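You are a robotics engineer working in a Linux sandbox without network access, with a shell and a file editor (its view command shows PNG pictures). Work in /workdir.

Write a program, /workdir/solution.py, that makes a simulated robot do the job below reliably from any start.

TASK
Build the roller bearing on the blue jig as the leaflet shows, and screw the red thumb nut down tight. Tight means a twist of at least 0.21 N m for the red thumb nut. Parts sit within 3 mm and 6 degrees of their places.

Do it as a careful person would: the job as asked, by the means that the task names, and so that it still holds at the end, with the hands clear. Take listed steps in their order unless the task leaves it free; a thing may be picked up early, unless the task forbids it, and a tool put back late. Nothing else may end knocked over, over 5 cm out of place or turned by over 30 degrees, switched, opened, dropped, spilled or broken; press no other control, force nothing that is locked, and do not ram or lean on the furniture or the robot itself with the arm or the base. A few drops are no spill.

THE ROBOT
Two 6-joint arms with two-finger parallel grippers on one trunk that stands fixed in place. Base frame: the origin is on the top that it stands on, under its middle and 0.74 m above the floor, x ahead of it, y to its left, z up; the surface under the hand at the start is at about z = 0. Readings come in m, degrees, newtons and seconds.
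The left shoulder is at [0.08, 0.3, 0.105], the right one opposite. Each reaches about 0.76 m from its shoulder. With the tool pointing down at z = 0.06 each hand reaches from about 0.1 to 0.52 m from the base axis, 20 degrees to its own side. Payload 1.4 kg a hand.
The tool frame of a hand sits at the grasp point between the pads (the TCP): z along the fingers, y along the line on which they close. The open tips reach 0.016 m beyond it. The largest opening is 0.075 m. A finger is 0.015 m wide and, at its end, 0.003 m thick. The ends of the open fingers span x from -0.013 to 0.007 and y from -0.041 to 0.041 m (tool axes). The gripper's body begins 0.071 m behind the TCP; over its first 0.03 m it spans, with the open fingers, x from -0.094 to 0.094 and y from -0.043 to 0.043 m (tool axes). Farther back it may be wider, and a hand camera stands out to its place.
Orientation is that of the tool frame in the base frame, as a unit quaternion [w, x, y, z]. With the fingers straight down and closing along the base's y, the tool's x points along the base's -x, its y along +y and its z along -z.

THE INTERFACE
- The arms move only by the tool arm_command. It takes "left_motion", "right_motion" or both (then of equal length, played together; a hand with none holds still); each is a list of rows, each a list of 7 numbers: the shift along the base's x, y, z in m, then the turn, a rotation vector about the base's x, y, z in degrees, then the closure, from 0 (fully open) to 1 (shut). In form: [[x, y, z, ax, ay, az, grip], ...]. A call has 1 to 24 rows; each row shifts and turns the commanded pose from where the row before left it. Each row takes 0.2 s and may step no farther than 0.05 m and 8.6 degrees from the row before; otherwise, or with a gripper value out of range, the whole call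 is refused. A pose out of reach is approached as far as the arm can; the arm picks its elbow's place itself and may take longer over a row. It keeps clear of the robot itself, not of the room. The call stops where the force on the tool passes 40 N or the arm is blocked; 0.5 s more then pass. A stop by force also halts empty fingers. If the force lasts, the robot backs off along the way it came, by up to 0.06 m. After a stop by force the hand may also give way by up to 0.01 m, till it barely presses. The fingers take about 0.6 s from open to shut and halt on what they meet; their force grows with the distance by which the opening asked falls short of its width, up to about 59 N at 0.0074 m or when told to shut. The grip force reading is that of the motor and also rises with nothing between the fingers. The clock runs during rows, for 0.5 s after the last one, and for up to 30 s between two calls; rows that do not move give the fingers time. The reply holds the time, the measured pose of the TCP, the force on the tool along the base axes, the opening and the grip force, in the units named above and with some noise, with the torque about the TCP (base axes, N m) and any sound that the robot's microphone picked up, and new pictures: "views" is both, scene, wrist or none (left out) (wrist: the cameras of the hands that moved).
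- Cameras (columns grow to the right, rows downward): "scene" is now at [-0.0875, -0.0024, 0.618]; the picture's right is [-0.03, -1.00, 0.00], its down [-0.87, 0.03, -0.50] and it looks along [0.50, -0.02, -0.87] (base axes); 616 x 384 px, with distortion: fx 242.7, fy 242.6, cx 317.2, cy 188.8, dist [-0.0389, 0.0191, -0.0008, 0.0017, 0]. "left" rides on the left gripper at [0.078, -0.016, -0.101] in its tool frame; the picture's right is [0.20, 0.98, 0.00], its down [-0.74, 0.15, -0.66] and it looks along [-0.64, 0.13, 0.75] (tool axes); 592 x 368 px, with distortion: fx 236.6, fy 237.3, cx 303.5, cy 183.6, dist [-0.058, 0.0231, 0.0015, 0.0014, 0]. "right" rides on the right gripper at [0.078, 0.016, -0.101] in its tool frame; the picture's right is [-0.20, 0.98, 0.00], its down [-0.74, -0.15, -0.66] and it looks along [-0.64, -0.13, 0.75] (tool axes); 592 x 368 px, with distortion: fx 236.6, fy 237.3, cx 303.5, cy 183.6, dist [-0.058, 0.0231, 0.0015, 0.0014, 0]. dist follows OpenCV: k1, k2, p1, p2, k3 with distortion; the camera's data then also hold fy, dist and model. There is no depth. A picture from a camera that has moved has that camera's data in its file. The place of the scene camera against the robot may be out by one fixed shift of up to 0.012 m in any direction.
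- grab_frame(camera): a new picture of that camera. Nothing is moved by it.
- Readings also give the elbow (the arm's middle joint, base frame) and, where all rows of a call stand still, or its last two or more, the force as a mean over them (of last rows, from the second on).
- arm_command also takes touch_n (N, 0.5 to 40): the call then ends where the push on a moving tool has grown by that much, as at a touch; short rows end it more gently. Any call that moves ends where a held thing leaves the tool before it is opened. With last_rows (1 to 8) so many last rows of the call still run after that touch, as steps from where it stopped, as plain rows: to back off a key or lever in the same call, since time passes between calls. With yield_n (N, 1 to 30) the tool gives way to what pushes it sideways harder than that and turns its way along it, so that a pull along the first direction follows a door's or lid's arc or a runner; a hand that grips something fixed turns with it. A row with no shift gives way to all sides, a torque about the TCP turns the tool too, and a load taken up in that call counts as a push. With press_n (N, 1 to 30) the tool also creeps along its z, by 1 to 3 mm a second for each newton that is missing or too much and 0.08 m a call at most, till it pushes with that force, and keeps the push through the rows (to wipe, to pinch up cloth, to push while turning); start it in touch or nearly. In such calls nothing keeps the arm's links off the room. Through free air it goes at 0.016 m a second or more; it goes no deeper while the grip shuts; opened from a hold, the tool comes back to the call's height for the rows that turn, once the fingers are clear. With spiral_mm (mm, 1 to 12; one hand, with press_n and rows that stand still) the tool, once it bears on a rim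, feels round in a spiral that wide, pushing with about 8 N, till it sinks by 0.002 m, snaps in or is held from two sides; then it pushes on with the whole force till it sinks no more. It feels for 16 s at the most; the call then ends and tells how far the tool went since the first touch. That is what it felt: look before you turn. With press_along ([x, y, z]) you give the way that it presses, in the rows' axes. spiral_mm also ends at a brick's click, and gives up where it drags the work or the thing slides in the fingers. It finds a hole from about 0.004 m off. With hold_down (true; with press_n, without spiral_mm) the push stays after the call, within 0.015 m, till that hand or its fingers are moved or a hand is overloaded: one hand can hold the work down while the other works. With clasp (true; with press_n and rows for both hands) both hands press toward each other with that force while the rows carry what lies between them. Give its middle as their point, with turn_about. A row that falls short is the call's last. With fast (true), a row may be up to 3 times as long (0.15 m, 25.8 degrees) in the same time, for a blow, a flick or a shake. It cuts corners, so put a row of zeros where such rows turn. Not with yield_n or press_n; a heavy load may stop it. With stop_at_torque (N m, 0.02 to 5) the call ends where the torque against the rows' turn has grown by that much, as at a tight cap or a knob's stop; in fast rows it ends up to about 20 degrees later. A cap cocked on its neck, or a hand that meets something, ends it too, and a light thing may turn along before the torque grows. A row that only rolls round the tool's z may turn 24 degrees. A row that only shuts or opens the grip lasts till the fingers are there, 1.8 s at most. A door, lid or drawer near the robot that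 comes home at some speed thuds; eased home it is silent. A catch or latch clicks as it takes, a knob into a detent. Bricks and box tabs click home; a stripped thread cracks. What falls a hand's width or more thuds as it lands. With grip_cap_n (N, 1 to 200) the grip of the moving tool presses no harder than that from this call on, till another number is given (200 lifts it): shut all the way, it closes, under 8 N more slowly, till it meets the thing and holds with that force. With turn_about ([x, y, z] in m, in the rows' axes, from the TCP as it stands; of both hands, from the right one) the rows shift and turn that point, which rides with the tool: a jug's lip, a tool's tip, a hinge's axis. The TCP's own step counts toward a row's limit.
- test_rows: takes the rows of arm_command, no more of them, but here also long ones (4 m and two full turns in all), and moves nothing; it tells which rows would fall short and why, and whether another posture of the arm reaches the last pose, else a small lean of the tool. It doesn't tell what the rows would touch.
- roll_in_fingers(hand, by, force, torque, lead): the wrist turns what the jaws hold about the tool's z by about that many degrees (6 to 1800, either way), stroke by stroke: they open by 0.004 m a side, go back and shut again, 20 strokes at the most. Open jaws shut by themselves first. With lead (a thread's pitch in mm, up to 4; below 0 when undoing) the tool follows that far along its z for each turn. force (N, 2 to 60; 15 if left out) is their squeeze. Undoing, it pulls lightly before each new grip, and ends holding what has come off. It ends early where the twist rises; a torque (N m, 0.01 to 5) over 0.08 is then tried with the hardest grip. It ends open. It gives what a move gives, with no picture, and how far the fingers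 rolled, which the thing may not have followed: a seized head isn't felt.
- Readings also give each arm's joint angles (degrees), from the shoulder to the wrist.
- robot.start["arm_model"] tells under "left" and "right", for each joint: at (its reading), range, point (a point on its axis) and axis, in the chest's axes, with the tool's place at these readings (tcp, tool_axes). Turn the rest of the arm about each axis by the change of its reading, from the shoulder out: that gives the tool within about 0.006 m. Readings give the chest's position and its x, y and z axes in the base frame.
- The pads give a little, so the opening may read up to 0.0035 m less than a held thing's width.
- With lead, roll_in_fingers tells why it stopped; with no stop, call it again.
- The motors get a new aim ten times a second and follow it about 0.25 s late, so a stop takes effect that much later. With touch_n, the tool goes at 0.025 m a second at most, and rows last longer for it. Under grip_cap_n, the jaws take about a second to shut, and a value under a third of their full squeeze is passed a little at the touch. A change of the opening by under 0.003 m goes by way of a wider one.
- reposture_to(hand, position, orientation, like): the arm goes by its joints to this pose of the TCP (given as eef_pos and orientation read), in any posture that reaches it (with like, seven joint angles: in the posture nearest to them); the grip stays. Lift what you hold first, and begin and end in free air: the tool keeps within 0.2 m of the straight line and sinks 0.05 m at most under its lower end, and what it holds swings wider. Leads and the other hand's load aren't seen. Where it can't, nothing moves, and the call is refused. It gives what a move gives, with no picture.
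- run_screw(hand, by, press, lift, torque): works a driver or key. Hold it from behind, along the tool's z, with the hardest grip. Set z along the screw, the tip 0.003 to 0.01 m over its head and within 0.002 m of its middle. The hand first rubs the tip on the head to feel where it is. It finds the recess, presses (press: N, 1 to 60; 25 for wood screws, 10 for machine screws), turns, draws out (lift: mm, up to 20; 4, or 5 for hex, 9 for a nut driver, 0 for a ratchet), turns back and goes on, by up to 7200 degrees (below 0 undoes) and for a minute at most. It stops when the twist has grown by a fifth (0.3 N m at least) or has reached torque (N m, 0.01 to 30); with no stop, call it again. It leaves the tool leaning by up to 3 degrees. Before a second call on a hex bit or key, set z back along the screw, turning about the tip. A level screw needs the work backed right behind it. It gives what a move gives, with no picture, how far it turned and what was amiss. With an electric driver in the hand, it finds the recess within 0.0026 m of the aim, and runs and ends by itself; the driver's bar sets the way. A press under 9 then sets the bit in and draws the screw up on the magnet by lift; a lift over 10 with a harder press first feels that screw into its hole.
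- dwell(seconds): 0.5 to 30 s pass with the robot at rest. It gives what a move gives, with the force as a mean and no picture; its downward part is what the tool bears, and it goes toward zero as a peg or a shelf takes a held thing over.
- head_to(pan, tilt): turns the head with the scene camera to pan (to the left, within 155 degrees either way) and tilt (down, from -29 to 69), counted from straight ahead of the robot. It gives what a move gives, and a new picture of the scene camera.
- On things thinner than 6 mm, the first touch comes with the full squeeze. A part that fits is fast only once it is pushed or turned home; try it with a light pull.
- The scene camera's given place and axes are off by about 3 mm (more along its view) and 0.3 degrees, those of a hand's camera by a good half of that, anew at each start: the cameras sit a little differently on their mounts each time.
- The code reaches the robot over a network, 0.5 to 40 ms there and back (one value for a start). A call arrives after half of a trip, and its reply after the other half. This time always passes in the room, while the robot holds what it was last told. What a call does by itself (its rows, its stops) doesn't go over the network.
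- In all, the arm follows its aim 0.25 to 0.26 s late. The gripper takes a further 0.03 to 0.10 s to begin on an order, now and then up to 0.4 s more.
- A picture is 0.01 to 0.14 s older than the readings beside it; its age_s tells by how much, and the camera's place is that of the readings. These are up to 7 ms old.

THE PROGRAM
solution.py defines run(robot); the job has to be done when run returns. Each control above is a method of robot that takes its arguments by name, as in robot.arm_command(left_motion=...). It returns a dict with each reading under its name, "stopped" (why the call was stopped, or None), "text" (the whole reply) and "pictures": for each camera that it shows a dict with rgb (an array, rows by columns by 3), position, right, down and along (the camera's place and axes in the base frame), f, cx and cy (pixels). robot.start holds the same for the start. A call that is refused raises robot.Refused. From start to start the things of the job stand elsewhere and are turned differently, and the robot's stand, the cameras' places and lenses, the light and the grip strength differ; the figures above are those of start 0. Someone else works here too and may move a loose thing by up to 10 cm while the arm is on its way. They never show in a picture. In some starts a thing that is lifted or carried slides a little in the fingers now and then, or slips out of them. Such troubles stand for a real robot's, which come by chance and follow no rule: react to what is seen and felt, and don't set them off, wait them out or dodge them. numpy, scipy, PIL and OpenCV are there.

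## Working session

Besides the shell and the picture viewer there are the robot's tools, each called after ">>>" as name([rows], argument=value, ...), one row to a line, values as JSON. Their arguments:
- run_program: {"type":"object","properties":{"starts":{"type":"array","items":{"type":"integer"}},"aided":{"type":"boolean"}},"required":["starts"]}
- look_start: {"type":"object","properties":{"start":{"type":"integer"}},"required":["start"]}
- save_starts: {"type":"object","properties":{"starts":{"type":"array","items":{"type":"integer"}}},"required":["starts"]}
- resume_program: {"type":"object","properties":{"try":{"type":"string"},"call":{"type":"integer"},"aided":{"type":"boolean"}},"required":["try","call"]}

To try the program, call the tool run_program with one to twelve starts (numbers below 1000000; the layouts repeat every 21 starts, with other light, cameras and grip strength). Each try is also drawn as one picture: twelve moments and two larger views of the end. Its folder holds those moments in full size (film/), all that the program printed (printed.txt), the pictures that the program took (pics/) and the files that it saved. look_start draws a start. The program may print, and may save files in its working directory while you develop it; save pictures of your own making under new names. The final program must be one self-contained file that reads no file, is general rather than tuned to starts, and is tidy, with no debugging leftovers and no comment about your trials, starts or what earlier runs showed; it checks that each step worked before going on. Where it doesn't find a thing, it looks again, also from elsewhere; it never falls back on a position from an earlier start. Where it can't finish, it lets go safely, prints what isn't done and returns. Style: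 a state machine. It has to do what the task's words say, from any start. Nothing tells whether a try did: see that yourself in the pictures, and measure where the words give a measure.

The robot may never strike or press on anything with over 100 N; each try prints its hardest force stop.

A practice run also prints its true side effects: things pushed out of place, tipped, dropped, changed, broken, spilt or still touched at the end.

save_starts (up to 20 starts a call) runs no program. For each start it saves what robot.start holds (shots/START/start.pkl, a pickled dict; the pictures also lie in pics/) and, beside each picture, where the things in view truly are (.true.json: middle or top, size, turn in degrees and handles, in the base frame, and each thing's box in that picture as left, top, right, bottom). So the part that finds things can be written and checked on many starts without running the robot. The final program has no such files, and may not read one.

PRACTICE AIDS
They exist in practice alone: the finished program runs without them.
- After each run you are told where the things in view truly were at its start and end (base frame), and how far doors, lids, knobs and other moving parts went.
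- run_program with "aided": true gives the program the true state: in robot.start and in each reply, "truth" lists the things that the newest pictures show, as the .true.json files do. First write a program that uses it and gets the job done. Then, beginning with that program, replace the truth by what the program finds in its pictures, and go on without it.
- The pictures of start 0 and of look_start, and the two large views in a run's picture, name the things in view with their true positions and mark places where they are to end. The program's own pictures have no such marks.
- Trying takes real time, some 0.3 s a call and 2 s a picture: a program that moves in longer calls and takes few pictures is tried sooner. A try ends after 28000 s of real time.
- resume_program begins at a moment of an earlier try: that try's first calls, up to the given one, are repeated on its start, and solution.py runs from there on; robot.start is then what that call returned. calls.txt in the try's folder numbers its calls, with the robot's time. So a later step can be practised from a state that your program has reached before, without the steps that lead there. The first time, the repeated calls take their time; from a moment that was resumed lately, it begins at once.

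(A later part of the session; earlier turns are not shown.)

```bash
cd /workdir && cat src/n_job.py
```

```text
# --------------------------------------------------------------------------
# The job
# --------------------------------------------------------------------------

HOVER, HOOK_PRESS = 7 * MM, 8 * MM
PAD_SHIFTS = np.array([-5, -3.5, -2, 2, 3.5, 5]) * MM
FLEX = 0.15   # of how far a hand stays short of its aim, the share that the motors do not show
SURVEY_PANS = (0, 45, -45)
NOWHERE = Pose((10.0, 0.0, 0.0))
SNUG, TIGHT = 0.25, 0.45   # N m as read, the wrist's friction included
NUT_GRIP_LEVEL, NUT_TURN_LEVEL = NUT.seat + 3 * MM, NUT.seat - 1 * MM
FREE_TURNS = 4   # the nut needs more than that to get from the stud's tip to the disc
MOST_SETBACKS, MOST_MOVES, MOST_SEARCHES, MOST_TRIES, MOST_TURNS = 10, 30, 2, 5, 12


class Aim:
    """Where to aim a held part, given that it may be off from where it seems, most of all along the line of sight."""

    def __init__(self, sight):
        draws = np.random.default_rng(0).standard_t(3, (2000, 4))
        self.errors = (0.45 * draws[:, :3] + 1.1 * draws[:, 3:] * sight) * MM
        self.weights, self.shift, self.tries = np.ones(len(draws)), np.zeros(3), 0

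    def chances(self, shifts):
        """For each shift and each error, whether the part goes in."""
        return ramp(np.linalg.norm((shifts[:, None] + self.errors)[..., :2], axis=2), 1.4 * MM, 0.8 * MM)

    def landed(self, offset, rim):
        """Aim anew, as the part landed at offset from its entry; rim gives the height of what lies around that."""
        places = offset + self.errors
        self.weights *= 1 - 0.95 * self.chances(offset[None])[0]
        if rim:
            self.weights /= 1 + ((places[:, 2] - rim(places)) / (0.7 * MM)) ** 2
        shifts = grid_shifts(4 * MM, 0.3 * MM)
        self.shift, self.tries = shifts[np.argmax(self.chances(shifts) @ self.weights)], self.tries + 1


class Step:
    """What has been tried for the part that comes next."""

    def __init__(self):
        self.setbacks = self.moves = self.searches = 0
        self.failed, self.outlooks = [], []
        self.turned, self.twists, self.stroke, self.grip = 0.0, [0.0], None, None

    def shuns(self, part):
        return sum(flat_distance(part.pose.p, place) < 0.01 for place in self.failed) > 1


class Job:
    """The state machine: each state is a method that returns the next one."""

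    def __init__(self, robot):
        self.robot = robot
        self.hands = [Hand(robot, name) for name in SIDE]
        self.hand = self.bench = self.planner = self.move = self.stand = self.aim = None
        self.calibrated, self.step = [], Step()

    def run(self, state):
        while state:
            try:
                state = state()
            except (Setback, self.robot.Refused) as setback:
                print("Setback:", setback)
                self.step.setbacks += 1
                if state in (self.approach, self.grasp):
                    self.planner.mishaps.append(self.move)
                state = self.recover if self.step.setbacks <= MOST_SETBACKS else self.give_up

    # ---- looking and travelling ------------------------------------------

    def scene(self, reply):
        view = View(reply["pictures"]["scene"])
        colour = view.bench_colour()
        view.balance(BENCH_GREEN if colour is None else colour)
        hide_stand(view)
        for hand in self.hands:
            hide_arm(view, hand.name, hand.arm.q, hand.arm.opening)
        return view

    def look(self):
        """The working hand's last picture, with its camera's pose checked against the jig."""
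        hand = self.hand
        if hand.part and not hand.grips(hand.part.kind):
            raise Setback(f"the {hand.part.kind.name} slipped out")
        view, state = hand.view(), hand.arm.state
        covers = [(hand.eye.tool(*state) @ hand.held, hand.part.kind.tube)] if hand.part else []
        self.bench.sight(hand.eye, state, view, covers)
        hand.bias = view.pose @ hand.eye.camera(state).inv()
        return view

    def way(self, hand, start, goal, opening=None, margin=0.012):
        """Legs from one posture to another, above the parts."""
        points = np.vstack([hand.points(), hand.points(opening)])
        way = find_way(self.planner.space(hand), hand.eye, start, goal, points, margin)
        if way is None:
            raise Setback(f"no free way for the {hand.name} arm")
        return [(q, BRISK) for q in way]

    def travel(self, hand, goal, opening=None, settle=2, margin=0.012):
        """Go to a posture, and take a picture there unless the arm is not to settle."""
        hand.bias = Pose()
        hand.arm.follow(self.way(hand, hand.arm.links, goal, opening, margin), opening, settle, look=settle > 0)

    def park(self, hand):
        if np.abs(hand.arm.q - park_posture(hand.name)).max() > 5 * DEG:
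            self.travel(hand, park_posture(hand.name), FULL_OPENING, settle=0)

    def use(self, hand):
        """Make hand the working one; at its first use its arm is calibrated."""
        self.park(self.planner.other(hand))
        self.hand = hand
        if hand not in self.calibrated:
            shots = []
            for q in self.planner.sighting_postures(hand, 6):
                self.travel(hand, q, FULL_OPENING, settle=3, margin=0.025)
                hand.check_mount()
                shots.append((hand.arm.state, hand.view()))
            if not self.bench.calibrate(hand.eye, shots):
                raise Setback(f"the {hand.name} camera did not find the jig")
            self.calibrated.append(hand)
        return hand

    # ---- handling ----------------------------------------------------------

    def far_ring(self):
        """(hand, part, poses of the tool) for drawing the next part nearer; None if it cannot be drawn."""
        for part in self.bench.loose:
            if part.kind is self.bench.next_kind and not self.step.shuns(part):
                for hand in sorted(self.hands, key=lambda hand: flat_distance(arm_base(hand.name), part.pose.p)):
                    tools = self.planner.drawing(hand, part)
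                    if tools:
                        return hand, part, tools
        return None

    def descent(self):
        """The tool's pose at the part to be taken, and legs down to it, slow beside the part.

        Where the robot would meet its own body, the pads take the part off their middle.
        """
        move, hand, kind = self.move, self.hand, self.move.part.kind
        along, beside = unit(np.cross(move.grip.R[:, 1], UP)), kind.height - kind.pinch[2] + 8 * MM
        planned = (move.grip.to_world(PAD) - kind.pinch) @ along
        for shift in [0.0] + sorted(PAD_SHIFTS - planned, key=abs):
            tool = move.pick.pose @ move.grip.shifted(along * shift)
            legs = hand.shaft(tool, [CARRY_LEVEL, beside])
            legs += legs[-1:] + hand.shaft(tool, [beside, 0.0], 2 * SLOW)
            if hand.arm.reaches(hand.arm.course(legs)[0]):
                return tool, legs
        raise Setback(f"the {kind.name} is too near the robot's body for this grip")

    def lift_to(self, stand):
        """Legs that lift the held part from where it is and take it above a stand."""
        hand = self.hand
        over_jig = flat_distance(hand.part_pose.p, self.bench.jig.p) < OUTER.radius
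        legs = hand.lift((OVER_STUD if over_jig else CARRY_LEVEL) - hand.part_pose.p[2])
        hand.bias = Pose()
        return legs + self.way(hand, legs[-1][0], stand.above)

    def let_go(self, level, opening, look=False):
        """Open the fingers and lift their tips to a level."""
        hand = self.hand
        hand.hold(None, None)
        hand.arm.follow(hand.lift(level - hand.tip_level), min(opening, FULL_OPENING), 1 + look, look, open_first=True)

    def put_down_here(self):
        hand = self.hand
        if hand.part:
            hand.arm.follow(hand.shaft(hand.tool, [0.0, -hand.part_pose.p[2]], SLOW), settle=2)

    def entry(self):
        """The pose at which the held part enters its place."""
        return Pose(self.bench.entry(self.hand.part.kind) + self.aim.shift, self.stand.pose.R)

    def hover(self, legs, level):
        """After legs, come from a level to just above the entry, from where the shoulder alone gets there."""
        hand, entry = self.hand, self.entry()
        tool = entry @ hand.held.inv()
        down = hand.shaft(tool, [level - entry.p[2], HOVER + 6 * MM, 0.0])
        posture = down.pop()[0]
        posture[1] += HOVER / joint_twists(hand.name, posture, entry.p)[2, 1]
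        hand.arm.learn(*hand.arm.follow(legs + down + [(posture, GENTLE)], settle=3, look=True))

    def watch(self):
        """Measure the part in the fingers and those on the jig in the last picture."""
        hand, kind = self.hand, self.hand.part.kind
        view = self.look()
        if not hand.measure_held(view) and self.step.setbacks < 4:
            raise Setback(f"the {kind.name} has shifted in the fingers")
        if kind is not OUTER:
            self.bench.watch_built(view, [(hand.part_pose, kind.tube)])

    def around_nut(self, yaws, level):
        """Legs that turn the hand about the stud."""
        tools = [Pose(self.bench.jig.p + UP * level, rot_z(yaw)) @ self.step.grip for yaw in yaws]
        return [(q, BRISK) for q in map(self.hand.posture, tools) if q is not None]

    def nut_yaws(self):
        """The yaws of the stroke that lie behind the hand and those that lie ahead of it."""
        stroke = self.step.stroke
        now = (self.hand.tool @ self.step.grip.inv()).yaw
        at = int(np.argmin(np.abs(wrap(np.array(stroke) - now))))
        return stroke[at::-1], stroke[at + 1:]

    def built_in(self, pose):
        self.bench.built.append(Part(self.bench.next_kind, pose))
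        self.step = Step()
        return self.choose

    # ---- states ----------------------------------------------------------

    def begin(self):
        """Find the jig, the tray and the leaflet."""
        view = self.scene(self.robot.start)
        jig = find_jig(view)
        for pan in SURVEY_PANS:
            if jig is None:
                view = self.scene(self.robot.head_to(pan=pan / 2, tilt=52))
                jig = find_jig(view)
        if jig is None:
            print("Not done: nothing is built, as the blue jig was not found.")
            return None
        self.bench = Bench(jig, find_tray(view), find_leaflet(view, jig) or NOWHERE, [hand.eye for hand in self.hands])
        self.planner = Planner(self.bench, self.hands)
        for hand in self.hands:
            hand.check_mount()
        return self.survey

    def survey(self):
        """Find the loose parts with the head camera, the arms out of its way."""
        bench = self.bench
        for hand in self.hands:
            self.park(hand)
        views = [self.scene(self.robot.head_to(pan=pan, tilt=62)) for pan in SURVEY_PANS]
        if not self.calibrated:
            bench.leaflet = find_leaflet(views[0], bench.jig) or bench.leaflet
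            bench.sight(bench.head, views[0].told, views[0], rough=True)
            self.use(self.planner.builder)
            bench.leaflet = upright(bench.leaflet.shifted(bench.head.x[:3]))
        bench.loose = []
        for view in views:
            bench.sight(bench.head, view.told, view)
            bench.add(find_parts(view, bench.wanted(), (0.42, 0.0), (0.52, 0.8), bench.ground))
        return self.choose

    def search(self):
        """Look for the next part: with the head camera, then from close by, outward from where a part went missing."""
        step = self.step
        if not step.outlooks:
            step.searches += 1
            step.failed, step.outlooks = [], self.planner.outlooks(self.bench.last_loss)
            return self.survey if step.searches <= MOST_SEARCHES else self.give_up
        hand, posture, place = step.outlooks.pop(0)
        self.travel(self.use(hand), posture, FULL_OPENING, margin=0.02)
        self.bench.refresh(self.look(), place, 0.16)
        return self.choose

    def choose(self):
        step = self.step
        if self.bench.next_kind is None:
            return self.finish
        self.move = self.planner.next_move(self.hand, [part for part in self.bench.loose if not step.shuns(part)])
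        if self.move is None and not self.far_ring():
            return self.search
        step.moves += 1
        return self.give_up if step.moves > MOST_MOVES else self.approach if self.move else self.draw_near

    def draw_near(self):
        """Hook the shut fingertips into a ring that is too far to be taken, and draw it nearer."""
        hand, part, tools = self.far_ring()
        self.travel(self.use(hand), hand.raised(tools[0], CARRY_LEVEL), 0.0)
        tools = part in self.bench.refresh(self.look(), part.pose.p) and self.planner.drawing(hand, part)
        if not tools:
            self.step.failed.append(part.pose.p)
            return self.choose
        legs = hand.shaft(tools[0], [0.03, -HOOK_PRESS], 2 * SLOW)
        legs += [leg for tool in tools for leg in hand.shaft(tool, [0.0, -HOOK_PRESS], 2 * SLOW)]
        hand.arm.follow(legs)
        self.let_go(OVER_STUD, 0.0, look=True)
        self.bench.refresh(self.look(), part.pose.p, 0.25)
        return self.choose

    def approach(self):
        """Go above the part, and see whether it is still there."""
        move, hand = self.move, self.use(self.move.hand)
        part, kind, expected = move.part, move.part.kind, move.part.pose.p
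        self.travel(hand, move.pick.above, kind.widths[0])
        if part not in self.bench.refresh(self.look(), expected):
            self.step.failed.append(expected)
            self.bench.forget(part)
            return self.choose
        move.pick = part.kind is kind and self.planner.taking(hand, part, part.pose, move.grip, move.pick.pose)
        return self.grasp if move.pick and flat_distance(expected, part.pose.p) < 0.015 else self.choose

    def grasp(self):
        move, hand = self.move, self.hand
        part, kind = move.part, move.part.kind
        tool, legs = self.descent()
        self.step.failed.append(part.pose.p)
        hand.arm.learn(*hand.arm.follow(legs, settle=2))
        if (hand.tool.p - tool.p)[2] < 9 * MM:
            hand.trim(hand.tool.to_world(PAD), tool.to_world(PAD), np.array([0.9, 1.3, 1.3]) * MM)
        if (hand.tool.p - tool.p)[2] > 4.5 * MM:
            raise Setback(f"the fingers did not get down beside the {kind.name}")
        hand.arm.set_opening(0.0, look=True)
        if not hand.grips(kind):
            raise Setback(f"the fingers missed the {kind.name}")
        self.step.failed.pop()
        self.bench.forget(part)
        view, across = self.look(), hand.tool.R[:, 1]
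        hand.hold(part, hand.tool.inv() @ move.pick.pose.shifted(across * ((hand.tool.p - tool.p) @ across)))
        hand.measure_held(view, standing=True)
        return self.carry if move.direct else self.set_down

    def set_down(self):
        """Leave the held part on a free place of the bench."""
        hand, part = self.hand, self.hand.part
        stand = self.planner.leaving(hand, part, hand.held.inv()) or self.planner.leaving(hand, part, self.move.grip)
        if stand is None:
            raise Setback(f"no place to leave the {part.kind.name}")
        hand.arm.follow(self.lift_to(stand), settle=2, look=True)
        self.bench.refresh(self.look(), stand.pose.p)
        if self.planner.free_room(part, stand.pose.p) < 8 * MM:
            raise Setback(f"the place for the {part.kind.name} is taken")
        tool = stand.pose @ hand.held.inv()
        hand.arm.follow(hand.shaft(tool, [CARRY_LEVEL, 6 * MM]) + hand.shaft(tool, [6 * MM, -2 * MM], SLOW), settle=2)
        part.pose, part.brought = upright(hand.part_pose @ Pose(UP * part.kind.height / 2)), True
        part.kind = ROLLER if abs(stand.pose.R[2, 0]) > 0.5 else part.kind
        self.let_go(CARRY_LEVEL + part.kind.pinch[2], hand.arm.opening + 2 * LET_GO)
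        self.bench.loose.append(part)
        return self.choose

    def carry(self):
        hand, kind = self.hand, self.hand.part.kind
        self.stand = self.planner.entering(hand, kind, hand.held.inv()) or self.planner.entering(hand, kind, self.move.grip)
        if self.stand is None:
            raise Setback(f"the {kind.name} cannot be built in as it is held")
        self.aim = Aim(self.stand.pose.R @ unit(hand.held.to_local(hand.eye.mount.p) - UP * kind.height / 2))
        legs = self.lift_to(self.stand)
        if kind is ROLLER:
            self.hover(legs + legs[-1:], OVER_STUD)
        else:
            hand.arm.follow(legs, settle=2, look=True)
            self.watch()
            self.hover([], hand.part_pose.p[2])
        return self.line_up

    def line_up(self):
        """Bring the part, as the camera shows it, level and straight above its entry."""
        hand = self.hand
        for _ in range(3):
            self.watch()
            pose, goal = hand.part_pose, self.entry().p
            if pose.R[2, 2] < np.cos(3 * DEG) or pose.p[2] < goal[2] + 2 * MM:
                self.hover([], pose.p[2])
            elif hand.trim(pose.p, goal, np.array([np.inf, 0.35, 0.3]) * MM) > 2.5 * MM:
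                hand.arm.send([hand.arm.aim], look=True)
            else:
                break
        return self.insert

    def insert(self):
        """Lower the part gently; if it lands on a rim, lift it and line it up again."""
        hand, kind = self.hand, self.hand.part.kind
        entry = self.entry()
        tool = Pose(entry.p, hand.part_pose.R) @ hand.held.inv()
        depth = kind.entry - kind.release + (2 * MM if kind.release == kind.seat else 0)
        start = hand.arm.links + hand.swung(hand.part_pose.p, entry.p - UP * 2 * MM) * [0, 1, 0, 0, 0, 0]
        first = min(depth, 12 * MM)
        hand.arm.follow([(start, SLOW)] + hand.shaft(tool, [-2 * MM, -first], SLOW), settle=2)
        offset = hand.part_pose.p - self.bench.entry(kind)
        if offset[2] > min(5 * MM - first, -3.2 * MM):
            self.aim.landed(offset + UP * FLEX * (offset[2] + first), self.bench.pocket_rim if kind is ROLLER else None)
            if self.aim.tries == MOST_TRIES:
                raise Setback(f"the {kind.name} did not go in")
            self.hover([], hand.part_pose.p[2])
            return self.line_up
        if depth > first:
            hand.arm.follow(hand.shaft(tool, [-first, -depth], 2 * SLOW), settle=2)
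        if kind is not NUT:
            return self.release
        self.step.stroke, self.step.grip, self.step.twists = self.planner.stroke(hand, self.move.grip), hand.held.inv(), [0.0]
        hand.hold(None, None)
        return self.screw

    def screw(self):
        """Turn the nut clockwise for one stroke, in shorter steps once it begins to bind."""
        arm, yaws, twists = self.hand.arm, self.nut_yaws()[1], self.step.twists
        while yaws and min(twists[-2:]) < TIGHT:
            count = 1 if twists[-1] > SNUG else 3 if self.step.turned > FREE_TURNS * 2 * np.pi else 16
            legs, yaws = self.around_nut(yaws[:count], NUT_TURN_LEVEL), yaws[count:]
            if legs:
                arm.follow(legs)
                twists.append(arm.reply[arm.name + "_ft_torque"][2])
                self.step.turned += len(legs) * STROKE_STEP
        if twists[-1] > SNUG:
            arm.send([arm.q + arm.lead(arm.q, 0)])
        if min(twists[-2:]) >= TIGHT:
            return self.release
        return self.regrip if self.step.turned < MOST_TURNS * 2 * np.pi else self.give_up

    def regrip(self):
        """Turn the open fingers back, and take the nut again."""
        hand, step = self.hand, self.step
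        step.grip = self.move.grip
        hand.arm.follow(self.around_nut(self.nut_yaws()[0], NUT_GRIP_LEVEL), NUT.widths[0], settle=2, open_first=True)
        hand.arm.set_opening(0.0)
        if not hand.grips(NUT):
            step.stroke = None
            raise Setback("the thumb nut is not on the stud")
        return self.screw

    def release(self):
        self.let_go(OVER_STUD, self.hand.arm.opening + LET_GO * (3 if self.step.stroke else 1), look=True)
        return self.inspect

    def inspect(self):
        """See whether the part that left the fingers over the jig sits in its place."""
        view = self.look()
        self.bench.watch_built(view, [])
        pose = self.bench.seated(view, self.bench.next_kind)
        if pose:
            return self.built_in(pose)
        self.bench.refresh(view, self.bench.jig.p, 0.2)
        return self.press

    def press(self):
        """Push the part home with the shut fingertips; where they stop tells whether it is there."""
        hand, kind = self.hand, self.bench.next_kind
        seat = self.bench.seat(kind)
        top, proud = kind.seat + kind.height, np.inf
        for turn in (15, 195, 105, 285) if kind.face[0] else (0, 0):
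            point = seat + heading(turn * DEG) * (kind.radius - 2.5 * MM) * (kind.face[0] > 0) + UP * kind.height
            stand, grip = self.planner.touching(hand, self.bench.jig.to_world(point))
            self.travel(hand, stand.above, 0.0)
            self.look()
            tool = stand.pose @ grip
            hand.arm.follow(hand.shaft(tool, [hand.tip_level - top, 0.015]) + hand.shaft(tool, [0.015, -0.014], SLOW), settle=2)
            before, proud = proud, hand.tip_level - top
            hand.arm.follow(hand.lift(max(OVER_STUD, top + 0.015) - hand.tip_level))
            if proud < -2.5 * MM:
                self.step.stroke = None
                return self.choose
            if max(proud, before if kind.face[0] else 0.0) < 2.5 * MM:
                return self.built_in(Pose(seat))
        raise Setback(f"the {kind.name} stands proud of its place")

    def recover(self):
        """Get clear of the work; a part that is still held is put down, to be taken anew."""
        hand = self.hand
        if hand is None:
            return self.survey
        if hand.part and hand.grips(hand.part.kind):
            return self.set_down
        if self.step.stroke and hand.tip_level < STUD[3]:
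            return self.regrip
        lost, over_jig = hand.part, flat_distance(hand.tool.to_world(PAD), self.bench.jig.p) < OUTER.radius + 0.02
        self.bench.last_loss = hand.tool.p if lost else self.bench.last_loss
        opening = self.move.part.kind.widths[0] if self.move and not over_jig else hand.arm.opening + LET_GO
        self.let_go(OVER_STUD, opening, look=True)
        if lost and over_jig:
            return self.inspect
        self.bench.refresh(self.look(), hand.tool.p, 0.2)
        return self.choose

    def finish(self):
        for hand in self.hands:
            self.park(hand)
        print("The bearing is built and the thumb nut is tight.")

    def give_up(self):
        """Put down what is held, get the hands clear, and tell what is left to do."""
        hand = self.hand
        ways_out = [self.set_down] if hand and hand.part and hand.grips(hand.part.kind) else []
        ways_out += [self.put_down_here, lambda: self.let_go(OVER_STUD, hand.arm.opening + 2 * LET_GO)] if hand else []
        for action in ways_out + [lambda each=each: self.park(each) for each in self.hands]:
            try:
                action()
            except (Setback, self.robot.Refused) as setback:
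                print("Setback:", setback)
        print("Not done:", ", ".join(kind.name for kind in STEPS[len(self.bench.built):]))


def run(robot):
    job = Job(robot)
    job.run(job.begin)
```

```bash
cd /workdir && cat src/b_view.py src/e_survey.py src/g_space.py src/h_arm.py
```

```text
# --------------------------------------------------------------------------
# Pictures
# --------------------------------------------------------------------------

BENCH_GREEN = np.array([0.50, 0.66, 0.555])


class View:
    """A picture with its camera; colours are balanced on the green bench."""

    def __init__(self, picture, pose=None):
        self.focal = np.array([picture["f"], picture.get("fy", picture["f"])])
        self.middle = np.array([picture["cx"], picture["cy"]])
        self.dist = np.array(picture.get("dist", np.zeros(5)), float)
        axes = np.array([picture["right"], picture["down"], picture["along"]]).T
        self.told = Pose(picture["position"], Rotation.from_matrix(axes).as_matrix())
        self.pose = pose or self.told
        self.raw = np.asarray(picture["rgb"], np.float32) / 255
        self.height, self.width = self.raw.shape[:2]
        self.hidden = np.zeros((self.height, self.width), np.uint8)
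        self.rgb = self.raw

    def bench_colour(self):
        """The commonest greenish colour where the picture shows the bench's plane."""
        v, u = np.mgrid[2:self.height:4, 2:self.width:4].reshape(2, -1)
        rays = self.rays(np.c_[u, v])
        colours = self.raw[v, u][(rays[:, 2] < -0.5 * np.linalg.norm(rays, axis=1))] + 0.01
        ratio = np.log(colours[:, 1:2] / colours[:, ::2])
        green = (ratio.sum(1) > 0.2) & (ratio.min(1) > -0.02) & (ratio.max(1) < 0.7)
        green &= (colours[:, 1] > 0.2) & (colours[:, 1] < 0.97)
        return np.median(colours[green], axis=0) if green.sum() > 200 else None

    def balance(self, bench):
        self.rgb = self.raw * (BENCH_GREEN / bench).astype(np.float32)
        return self

    def project(self, points, pose=None):
        c = (pose or self.pose).to_local(points)
        depth = np.maximum(c[..., 2], 1e-3)
        x, y = c[..., 0] / depth, c[..., 1] / depth
        k1, k2, p1, p2, k3 = self.dist
        r = np.minimum(x * x + y * y, 4.0)
        g = 1 + r * (k1 + r * (k2 + r * k3))
        return np.stack([x * g + 2 * p1 * x * y + p2 * (r + 2 * x * x),
                         y * g + 2 * p2 * x * y + p1 * (r + 2 * y * y)], -1) * self.focal + self.middle

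    def rays(self, pixels):
        seen = (np.asarray(pixels, float) - self.middle) / self.focal
        true = cv2.undistortPoints(seen.reshape(-1, 1, 2), np.eye(3), self.dist).reshape(-1, 2)
        return np.c_[true, np.ones(len(true))] @ self.pose.R.T

    def on_plane(self, pixels, z):
        rays = self.rays(pixels)
        return self.pose.p + rays * ((z - self.pose.p[2]) / np.minimum(rays[:, 2], -1e-6))[:, None]

    def shows(self, pixels, margin=2):
        """Which pixels lie in the picture and are not covered by the robot."""
        u, v = pixels[..., 0], pixels[..., 1]
        inside = (u >= margin) & (u < self.width - 1 - margin) & (v >= margin) & (v < self.height - 1 - margin)
        u, v = np.where(inside, u + 0.5, 0).astype(int), np.where(inside, v + 0.5, 0).astype(int)
        return inside & (self.hidden[v, u] == 0)

    def sample(self, pixels, smooth=False):
        """The colours at pixels, an array of rows by columns by 2."""
        return cv2.remap(self.rgb, pixels.astype(np.float32), None,
                         cv2.INTER_CUBIC if smooth else cv2.INTER_LINEAR, borderMode=cv2.BORDER_REPLICATE)

    def hide(self, corners, margin=2):
        """Mark the convex body with these corners as covering the picture."""
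        corners = corners[self.pose.to_local(corners)[:, 2] > 0.01]
        if len(corners) >= 3:
            hull = cv2.convexHull(np.clip(self.project(corners), -3000, 3000).round().astype(np.int32))
            cv2.fillConvexPoly(self.hidden, hull, 1)
            cv2.polylines(self.hidden, [hull], True, 1, 2 * margin + 1)


# --------------------------------------------------------------------------
# Finding things on the bench
# --------------------------------------------------------------------------


def ramp(x, low, high):
    return np.clip((x - low) / (high - low), 0, 1)


class Plan:
    """A view laid flat on the level z, with soft maps of what colour each cell is."""

    def __init__(self, view, z, middle=(0.4, 0.0), half=(0.52, 0.78), cell=2 * MM):
        self.z, self.cell = z, cell
        self.corner = np.array(middle[:2]) - half
        x, y = (self.corner[k] + cell * np.arange(int(2 * half[k] / cell) + 1) for k in (0, 1))
        self.points = np.stack(np.broadcast_arrays(x[:, None], y[None, :], z), -1)
        pixels = view.project(self.points)
        self.seen = view.shows(pixels) & (view.pose.to_local(self.points)[..., 2] > 0.03)
        self.rgb = view.sample(pixels)
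        r, g, b = np.moveaxis(np.log(self.rgb + 0.03), -1, 0)
        self.light = self.rgb.mean(2)
        self.green, self.blue, self.warm, self.red = g - (r + b) / 2, b - g, r - b, r - g

    def bench(self):
        return ramp(self.green, 0.03, 0.12) * ramp(self.warm, 0.3, 0.12) * ramp(self.blue, 0.05, -0.05)

    def kernel(self, inside, reach):
        """A mean over the cells for which inside(x, y) holds."""
        t = np.arange(-int(reach / self.cell) - 1, int(reach / self.cell) + 2) * self.cell
        mask = inside(t[:, None], t[None, :]).astype(np.float32)
        return mask / mask.sum()

    def ring(self, bore, radius):
        return self.kernel(lambda x, y: (np.hypot(x, y) >= bore) & (np.hypot(x, y) <= radius), radius)

    def total(self, layer, kernel):
        return cv2.filter2D((layer * self.seen).astype(np.float32), -1, kernel, borderType=cv2.BORDER_CONSTANT)

    def mean(self, layer, kernel, least=0.5):
        """The mean of layer under the kernel, pulled to zero where too little of it is seen."""
        return self.total(layer, kernel) / np.maximum(self.total(1, kernel), least)

    def peaks(self, score, least, apart, most):
        size = 2 * int(apart / self.cell) + 1
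        i, j = np.nonzero((score >= least) & (score == ndimage.maximum_filter(score, size)))
        order = np.argsort(-score[i, j])[:most]
        return [(self.points[a, b] * [1, 1, 0], float(score[a, b])) for a, b in zip(i[order], j[order])]


ON_BENCH = np.array([10 * MM, 10 * MM, 0.1 * MM, 0.001, 0.001, 0.1])


def find_slab(view, shape, layer_of, radius, turn):
    """The best pose of a coloured plate whose outline repeats after turn."""
    plan = Plan(view, PLATE_TOP, cell=4 * MM)
    layer = layer_of(plan)
    score = plan.mean(layer, plan.ring(0.02, radius)) * (0.3 + plan.mean(plan.bench(), plan.ring(1.5 * radius, 1.8 * radius)))
    best = None
    for place, _ in plan.peaks(score, 0.2, 0.06, 3):
        shifts, tries = grid_shifts(0.024, 2 * MM), []
        for yaw in np.arange(0, turn, 3 * DEG):
            pose = Pose(place, rot_z(yaw))
            scores = match_scores(view, shape(pose.to_local(view.pose.p))[::2].moved(pose), shifts)
            tries.append((scores.max(), yaw, shifts[scores.argmax()]))
        _, yaw, shift = max(tries, key=lambda t: t[0])
        fit = fit_outline(view, shape, Pose(place + shift, rot_z(yaw)), ON_BENCH, reaches=(2, 1.5, 1.5))
        if fit.support > 0.6 and (best is None or fit.count > best.count):
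            best = fit
    return best and upright(best.pose)


def upright(pose, z=0.0):
    return Pose([pose.p[0], pose.p[1], z], rot_z(pose.yaw))


def find_jig(view):
    return find_slab(view, jig_shape, lambda p: ramp(p.blue, 0.0, 0.2) * ramp(p.warm, -0.1, -0.3), 0.066, np.pi / 2)


def find_tray(view):
    return find_slab(view, tray_shape, lambda p: ramp(p.warm, 0.3, 0.6) * ramp(p.red, 0.0, 0.15), 0.066, np.pi)


def find_leaflet(view, jig):
    """The leaflet's pose: its foot is a long border between bench and paper that faces the jig."""
    plan = Plan(view, 0.0, cell=6 * MM)
    bench = plan.bench()
    paper = ramp(plan.green, 0.12, 0.05) * ramp(plan.light, 0.4, 0.55)
    best = (0.0, None)
    for yaw in np.arange(-120, 120, 3) * DEG:
        def band(near, far, inner, outer):
            def inside(x, y):
                ahead, aside = x * np.cos(yaw) + y * np.sin(yaw), np.abs(y * np.cos(yaw) - x * np.sin(yaw))
                return (ahead >= near) & (ahead <= far) & (aside >= inner) & (aside <= outer)
            return plan.kernel(inside, outer + 0.02)
        score = (plan.mean(paper, band(0.003, 0.03, 0, LEAFLET_HALF)) * plan.mean(bench, band(-0.03, -0.003, 0, LEAFLET_HALF))
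                 * (1 - 0.5 * plan.mean(paper, band(0.003, 0.03, LEAFLET_HALF + 0.01, LEAFLET_HALF + 0.05), 0.1)))
        offset = plan.points - jig.p
        score *= (offset @ heading(yaw) > 0.08) & (np.linalg.norm(offset, axis=2) < 0.4)
        if score.max() > best[0]:
            best = (score.max(), Pose(plan.points[np.unravel_index(score.argmax(), score.shape)], rot_z(yaw)))
    if best[0] < 0.3:
        return None
    return upright(fit_outline(view, leaflet_shape, best[1], ON_BENCH * [2, 2, 1, 1, 1, 1], search=0.03).pose)


# --------------------------------------------------------------------------
# Free space and ways through it
# --------------------------------------------------------------------------

CLUTTER_TOP = 0.04


def hand_points(hand, opening):
    """Points all over the hand, in the tool's frame."""
    z = np.array([16.5, 11, 6, 0, -6, -12, -20, -30, -41, -52, -60]) * MM
    x0, x1, thick = (np.interp(-z, -FINGER_SECTIONS[:, 0], FINGER_SECTIONS[:, k]) for k in (1, 2, 3))
    fingers = [np.c_[x0 + (x1 - x0) * along, s * (opening / 2 + thick * across), z]
               for along in (0, 0.33, 0.67, 1) for across in (0, 1) for s in (1, -1)]
    body = block(np.linspace(-0.097, 0.0, 5), np.linspace(-0.049, 0.049, 5), (-0.061, -0.1))
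    camera = np.array([0.085, -0.02 * SIDE[hand], -0.113])
    return np.vstack(fingers + [body, camera + SPHERE * 0.017, np.linspace(camera, (-0.02, 0, -0.135), 5)])


def capsule_gap(points, a, b, radius):
    t = np.clip(((points - a) * (b - a)).sum(-1) / ((b - a) ** 2).sum(-1), 0, 1)
    return np.linalg.norm(points - a - t[..., None] * (b - a), axis=-1) - radius


def capsule(a, b, radius):
    return lambda p: capsule_gap(p, a, b, radius)


def column(place, radius, top):
    return lambda p: np.maximum(np.hypot(p[..., 0] - place[0], p[..., 1] - place[1]) - radius, p[..., 2] - top)


def slab(pose, half, top):
    return lambda p: np.maximum((np.abs(pose.to_local(p)[..., :2]) - half).max(-1), p[..., 2] - top)


def leaflet_wedge(pose, margin):
    top = LEAFLET_SLANT * np.cos(LEAFLET_LEAN)
    normals = np.array([(-np.cos(LEAFLET_LEAN), 0, np.sin(LEAFLET_LEAN)), (1, 0, 0), (0, 1, 0), (0, -1, 0), (0, 0, 1)])
    sides = np.array([0, LEAFLET_DEPTH, LEAFLET_HALF, LEAFLET_HALF, top]) + margin
    return lambda p: (pose.to_local(p) @ normals.T - sides).max(-1)


STAND = ([capsule(*TRUNK_AXIS, TRUNK_RADIUS), column(np.zeros(3), TRUNK_FOOT, 0.046)]
         + [slab(Pose(arm_base(hand)), MOUNT_HALF, MOUNT_TOP) for hand in SIDE])


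def arm_obstacles(hand, foot, q):
    tool = forward(hand, q)
    links = arm_capsules(hand, q) + [(*tool.to_world(block((-0.05, 0.05), [0], [-0.1])), 0.07),
                                     (*tool.to_world(np.array([(-0.01, 0, -0.06), (0.0, 0, -0.01)])), 0.045)]
    return [capsule(foot.to_world(a), foot.to_world(b), radius + 4 * MM) for a, b, radius in links]


def least_gap(obstacles, points):
    return np.min([obstacle(points) for obstacle in obstacles], axis=0)


def arm_gap(obstacles, hand, foot, postures, points, exposed):
    """The least gap of an arm from the obstacles and of these points on its tool from its own upper arm.

    Of the points, only the exposed ones count against the obstacles.
    """
    cloud = np.array([forward(hand, q).to_world(points) for q in postures])
    links = [arm_capsules(hand, q) for q in postures]
    a, b, radius = (np.array([[link[k] for link in arm] for arm in links]) for k in range(3))
    beads = a[:, 2:, None] + (b - a)[:, 2:, None] * np.linspace(0, 1, 4)[:, None]
    own = [capsule_gap(cloud, a[:, k, None], b[:, k, None], radius[0, k]).min() for k in (0, 1)]
    return min(least_gap(obstacles, foot.to_world(cloud[:, exposed])).min(),
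               (least_gap(obstacles, foot.to_world(beads)) - radius[:, 2:, None]).min(), *own)


class Space:
    """What an arm must not touch: things as they truly stand, and the robot's body as the robot itself reckons it.

    Each obstacle gives the points' distances from it.
    """

    def __init__(self, floor, things):
        self.things, self.body = [lambda p: p[..., 2] - floor] + things + STAND, list(STAND)

    def add_arm(self, eye, q):
        self.things += arm_obstacles(eye.hand, eye.foot, q + eye.zeros)
        self.body += arm_obstacles(eye.hand, Pose(), q)

    def gap(self, points):
        return least_gap(self.things, points)

    def room(self, eye, postures, points, among_parts=False):
        """The least gap of an arm in these postures; among the parts, the fingers may come close to things."""
        return min(arm_gap(self.things, eye.hand, eye.foot, postures + eye.zeros, points, points[:, 2] < (-0.06 if among_parts else 1)),
                   arm_gap(self.body, eye.hand, Pose(), postures, points, slice(None)))


def between(a, b, step):
    """Postures from a (left out) to b, no joint turning by more than step at a time."""
    count = max(1, int(np.ceil(np.abs((b - a) / step).max())))
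    return [a + (b - a) * k / count for k in range(1, count + 1)]


JOINT_COST = np.array([1.0, 1.0, 0.8, 0.5, 0.5, 0.25])


def find_way(space, eye, start, goal, points, margin=0.012):
    """Postures that lead from start to goal by straight joint moves; None if there are none."""
    margin = min(margin, space.room(eye, [start, goal], points) - 2 * MM)

    def free(a, b):
        postures = between(a, b, 3 * DEG / JOINT_COST)
        return all(space.room(eye, part, points) >= margin for part in (postures[::-4], postures))

    def length(way):
        return sum(np.linalg.norm((b - a) * JOINT_COST) for a, b in zip([start] + way, way))

    def drawn_in(swing, roll):
        for reach, height, pitch in ((0.3, 0.16, 10), (0.36, 0.2, 30), (0.24, 0.15, 0), (0.3, 0.25, 30), (0.4, 0.38, 70)):
            place = arm_base(eye.hand) * [1, 1, 0] + heading(swing) * reach + UP * height
            q = inverse(eye.hand, Pose(place, tool_axes(swing, pitch * DEG)))
            if joint_room(q) > 0:
                yield np.r_[q[:5], roll]

    if free(start, goal):
        return [goal]
    middle, up = (start + goal) / 2, np.array([0, -1, 0, 0, 0, 0]) * DEG
    ways = [[middle + lift * up, goal] for lift in (5, 10, 20)]
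    ways += [[start + lift * up, goal + lift * up, goal] for lift in (10, 20)]
    vias = [via for q in (start, middle, goal) for via in drawn_in(q[0], q[5])]
    ways += [way for via in vias for way in ([via, goal], [via, goal + 15 * up, goal], [start + 15 * up, via, goal])]
    ways += [[a, b, goal] for a, b in zip(drawn_in(start[0], start[5]), drawn_in(goal[0], goal[5]))]
    ways += [[a, b, goal] for a, b in zip(drawn_in(start[0], 0.0), drawn_in(goal[0], 0.0))]
    return next((way for way in sorted(ways, key=length) if all(map(free, [start] + way, way))), None)


# --------------------------------------------------------------------------
# Moving an arm
# --------------------------------------------------------------------------

FULL_OPENING = 0.075
PLAY = np.array([0.17, 0.05, 0.05, 0.06, 0.12, 0.18]) * DEG
DRAG = np.array([0.33, 0.1, 0.85, 0.75, 0.75, 0.65]) * DEG
DRAG_PER_TORQUE = np.array([0, 0.12, 0, 0, 0, 0]) * DEG
STIFFNESS = np.array([80, 80, 80, 10, 10, 10])
BRISK, GENTLE, SLOW = 0.045, 0.021, 0.005
BACK_OFF = np.repeat([0.025, 15 * DEG], 3)


class Setback(Exception):
    """Something did not go as planned; the job takes stock and goes on."""


class Arm:
    """One arm in terms of its motors' angles.

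    Friction holds each joint short of its aim, so the aim is set ahead by a
    lead that is learnt on the way.  side tells on which side of its play each
    joint rests; goals are postures of the links, which lag by that play.
    """

    def __init__(self, robot, name):
        self.robot, self.name = robot, name
        self.reply = robot.start
        self.q = joints_of_reply(name, self.reply)
        self.aim, self.trail, self.cornered = None, [], False
        self.side, self.load, self.grip = np.zeros(6), NO_LOAD, 0.0
        self.learnt = np.zeros((2, 6))

    @property
    def opening(self):
        return self.reply[self.name + "_gripper_width"]

    @property
    def links(self):
        return self.q - PLAY * self.side

    @property
    def state(self):
        return self.q, self.side, self.load

    def note(self, reply, passed=()):
        """Take in a reply, after a move through the postures passed."""
        self.reply = reply
        for q in list(passed) + [joints_of_reply(self.name, reply)]:
            self.side = np.clip(self.side + (q - self.q) / PLAY, -1, 1)
            self.q = q

    def lead(self, q, way):
        """How far the aim lies ahead of q for joints that go that way (1 or -1; 0 to rest)."""
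        own = weight_torques(self.name, q)
        drag = DRAG + DRAG_PER_TORQUE * np.abs(own) + (self.learnt[0] - self.learnt[1]) / 2
        return way * drag + self.learnt.mean(0) - (weight_torques(self.name, q, self.load) - own) / STIFFNESS

    def learn(self, goal, way):
        miss = np.clip(goal - self.q, -0.8 * DEG, 0.8 * DEG)
        self.learnt = np.clip(self.learnt + 0.3 * miss * np.array([way > 0, way < 0]), -1.2 * DEG, 1.2 * DEG)

    def fix_aim(self):
        """Make the aim known again after a call that ended early; where it ran out of reach, go back along the trail."""
        self.aim = self.q + self.lead(self.q, 0)
        here = tool = forward(self.name, self.aim)
        while self.cornered and self.trail and (np.abs(here.twist_to(tool)) < BACK_OFF).all():
            self.aim = self.trail.pop()
            tool = forward(self.name, self.aim)
        self.cornered = False
        x, y, z, w = Rotation.from_matrix(tool.R).as_quat()
        self.note(self.robot.reposture_to(hand=self.name, position=tool.p.tolist(), orientation=[w, x, y, z],
                                          like=reading_of_joints(self.name, self.aim)))

    def rows(self, aims, grips=None):
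        poses = [forward(self.name, q) for q in [self.aim] + aims]
        return [[*(a.twist_to(b) / np.repeat([1, DEG], 3)).tolist(), float(grip)]
                for a, b, grip in zip(poses, poses[1:], grips or [self.grip] * len(aims))]

    def reaches(self, aims):
        """Whether the robot would go through these aims; it is asked only near its own body or a joint's end."""
        points = hand_points(self.name, self.opening)
        if arm_gap(STAND, self.name, Pose(), aims, points, slice(None)) > 0.025 and min(map(joint_room, aims)) > 0:
            return True
        return "fall short" not in self.robot.test_rows(**{self.name + "_motion": self.rows(aims[:24])})["text"]

    def send(self, aims, grips=None, passed=(), look=False, **options):
        """Play a row for each aim; raises Setback if the call ends early."""
        path, rows = [self.aim] + aims, self.rows(aims, grips)
        self.aim, self.grip = aims[-1], rows[-1][6]
        for first in range(0, len(rows), 24):
            if look and first + 24 >= len(rows):
                options["views"] = "wrist"
            reply = self.robot.arm_command(**{self.name + "_motion": rows[first:first + 24]}, **options)
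            stop = reply["stopped"] or next((key for key in reply if "out of reach" in key), None)
            if stop:
                self.note(reply)
                self.trail += aims[:np.argmin(np.abs(np.array(path) - self.q).max(1))]
                self.aim, self.cornered = None, "out of reach" in stop
                raise Setback(f"the {self.name} arm stopped: {stop}")
        self.trail = self.trail[-100:] + aims
        self.note(reply, passed)

    def rows_to(self, a, b, pace=BRISK):
        """Aims from a (left out) to b, each within the limits of a row."""
        count = 1
        while True:
            aims = [a + (b - a) * k / count for k in range(count + 1)]
            poses = [forward(self.name, q) for q in aims]
            steps = np.linalg.norm(np.reshape([p.twist_to(n) for p, n in zip(poses, poses[1:])], (-1, 2, 3)), axis=2)
            excess = (steps / [pace, 8.4 * DEG]).max()
            if excess <= 1:
                return aims[1:]
            count = max(count + 1, int(count * excess))

    def course(self, legs, settle=1, wait=False):
        """The aims for straight joint moves through legs, a list of (posture, pace); the postures passed; the joints' last way.

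        After settle rows of rest the aim is drawn back, which stops all creep.
        """
        if self.aim is None:
            self.fix_aim()
        aims, passed, way, run = [self.aim] * (1 + wait), [self.q], np.zeros(6), np.zeros(6)
        for links, pace in legs:
            q = passed[-1]
            step = links - q + PLAY * np.where(way, way, self.side)
            way = np.where(np.abs(step) > 0.1 * DEG, np.sign(step), way)
            goal = np.where(np.abs(step) > 0.1 * DEG, links + PLAY * way, q)
            run = np.where(run * (goal - q) > 0, run, 0) + goal - q
            start = q + self.lead(q, way)
            if pace < BRISK and np.abs(start - aims[-1]).max() > 1 * DEG:
                aims += self.rows_to(aims[-1], start)
            aims += self.rows_to(aims[-1], goal + self.lead(goal, way), pace)
            passed.append(goal)
        if settle:
            aims += aims[-1:] * settle + [goal + self.lead(goal, 0.2 * way)]
        return aims[1:], passed[1:], way * (np.abs(run) > 0.7 * DEG)

    def follow(self, legs, opening=None, settle=1, look=False, open_first=False):
        aims, passed, way = self.course(legs, settle, open_first)
        self.send(aims, None if opening is None else [1 - opening / FULL_OPENING] * len(aims), passed[:-1], look)
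        return passed[-1], way

    def trim(self, links, tolerance):
        """Inch the joints toward links till each is within its tolerance; they move in jerks."""
        push, last, rest = np.zeros(6), np.zeros(6), self.q
        for _ in range(8):
            way = np.sign(links - self.links) * (np.abs(links - self.links) > tolerance)
            if not way.any():
                break
            push = np.where(way == last, push + 0.1 * DEG, -0.05 * DEG)
            goal, last = np.where(way, links + PLAY * way, np.where(np.isinf(tolerance), rest, self.q)), way
            aim = goal + self.lead(goal, way) + way * push
            if not self.reaches([aim]):
                break
            self.send([aim, aim, goal + self.lead(goal, 0)])

    def set_opening(self, opening, look=False):
        self.send([self.aim], [1 - opening / FULL_OPENING], look=look)
```

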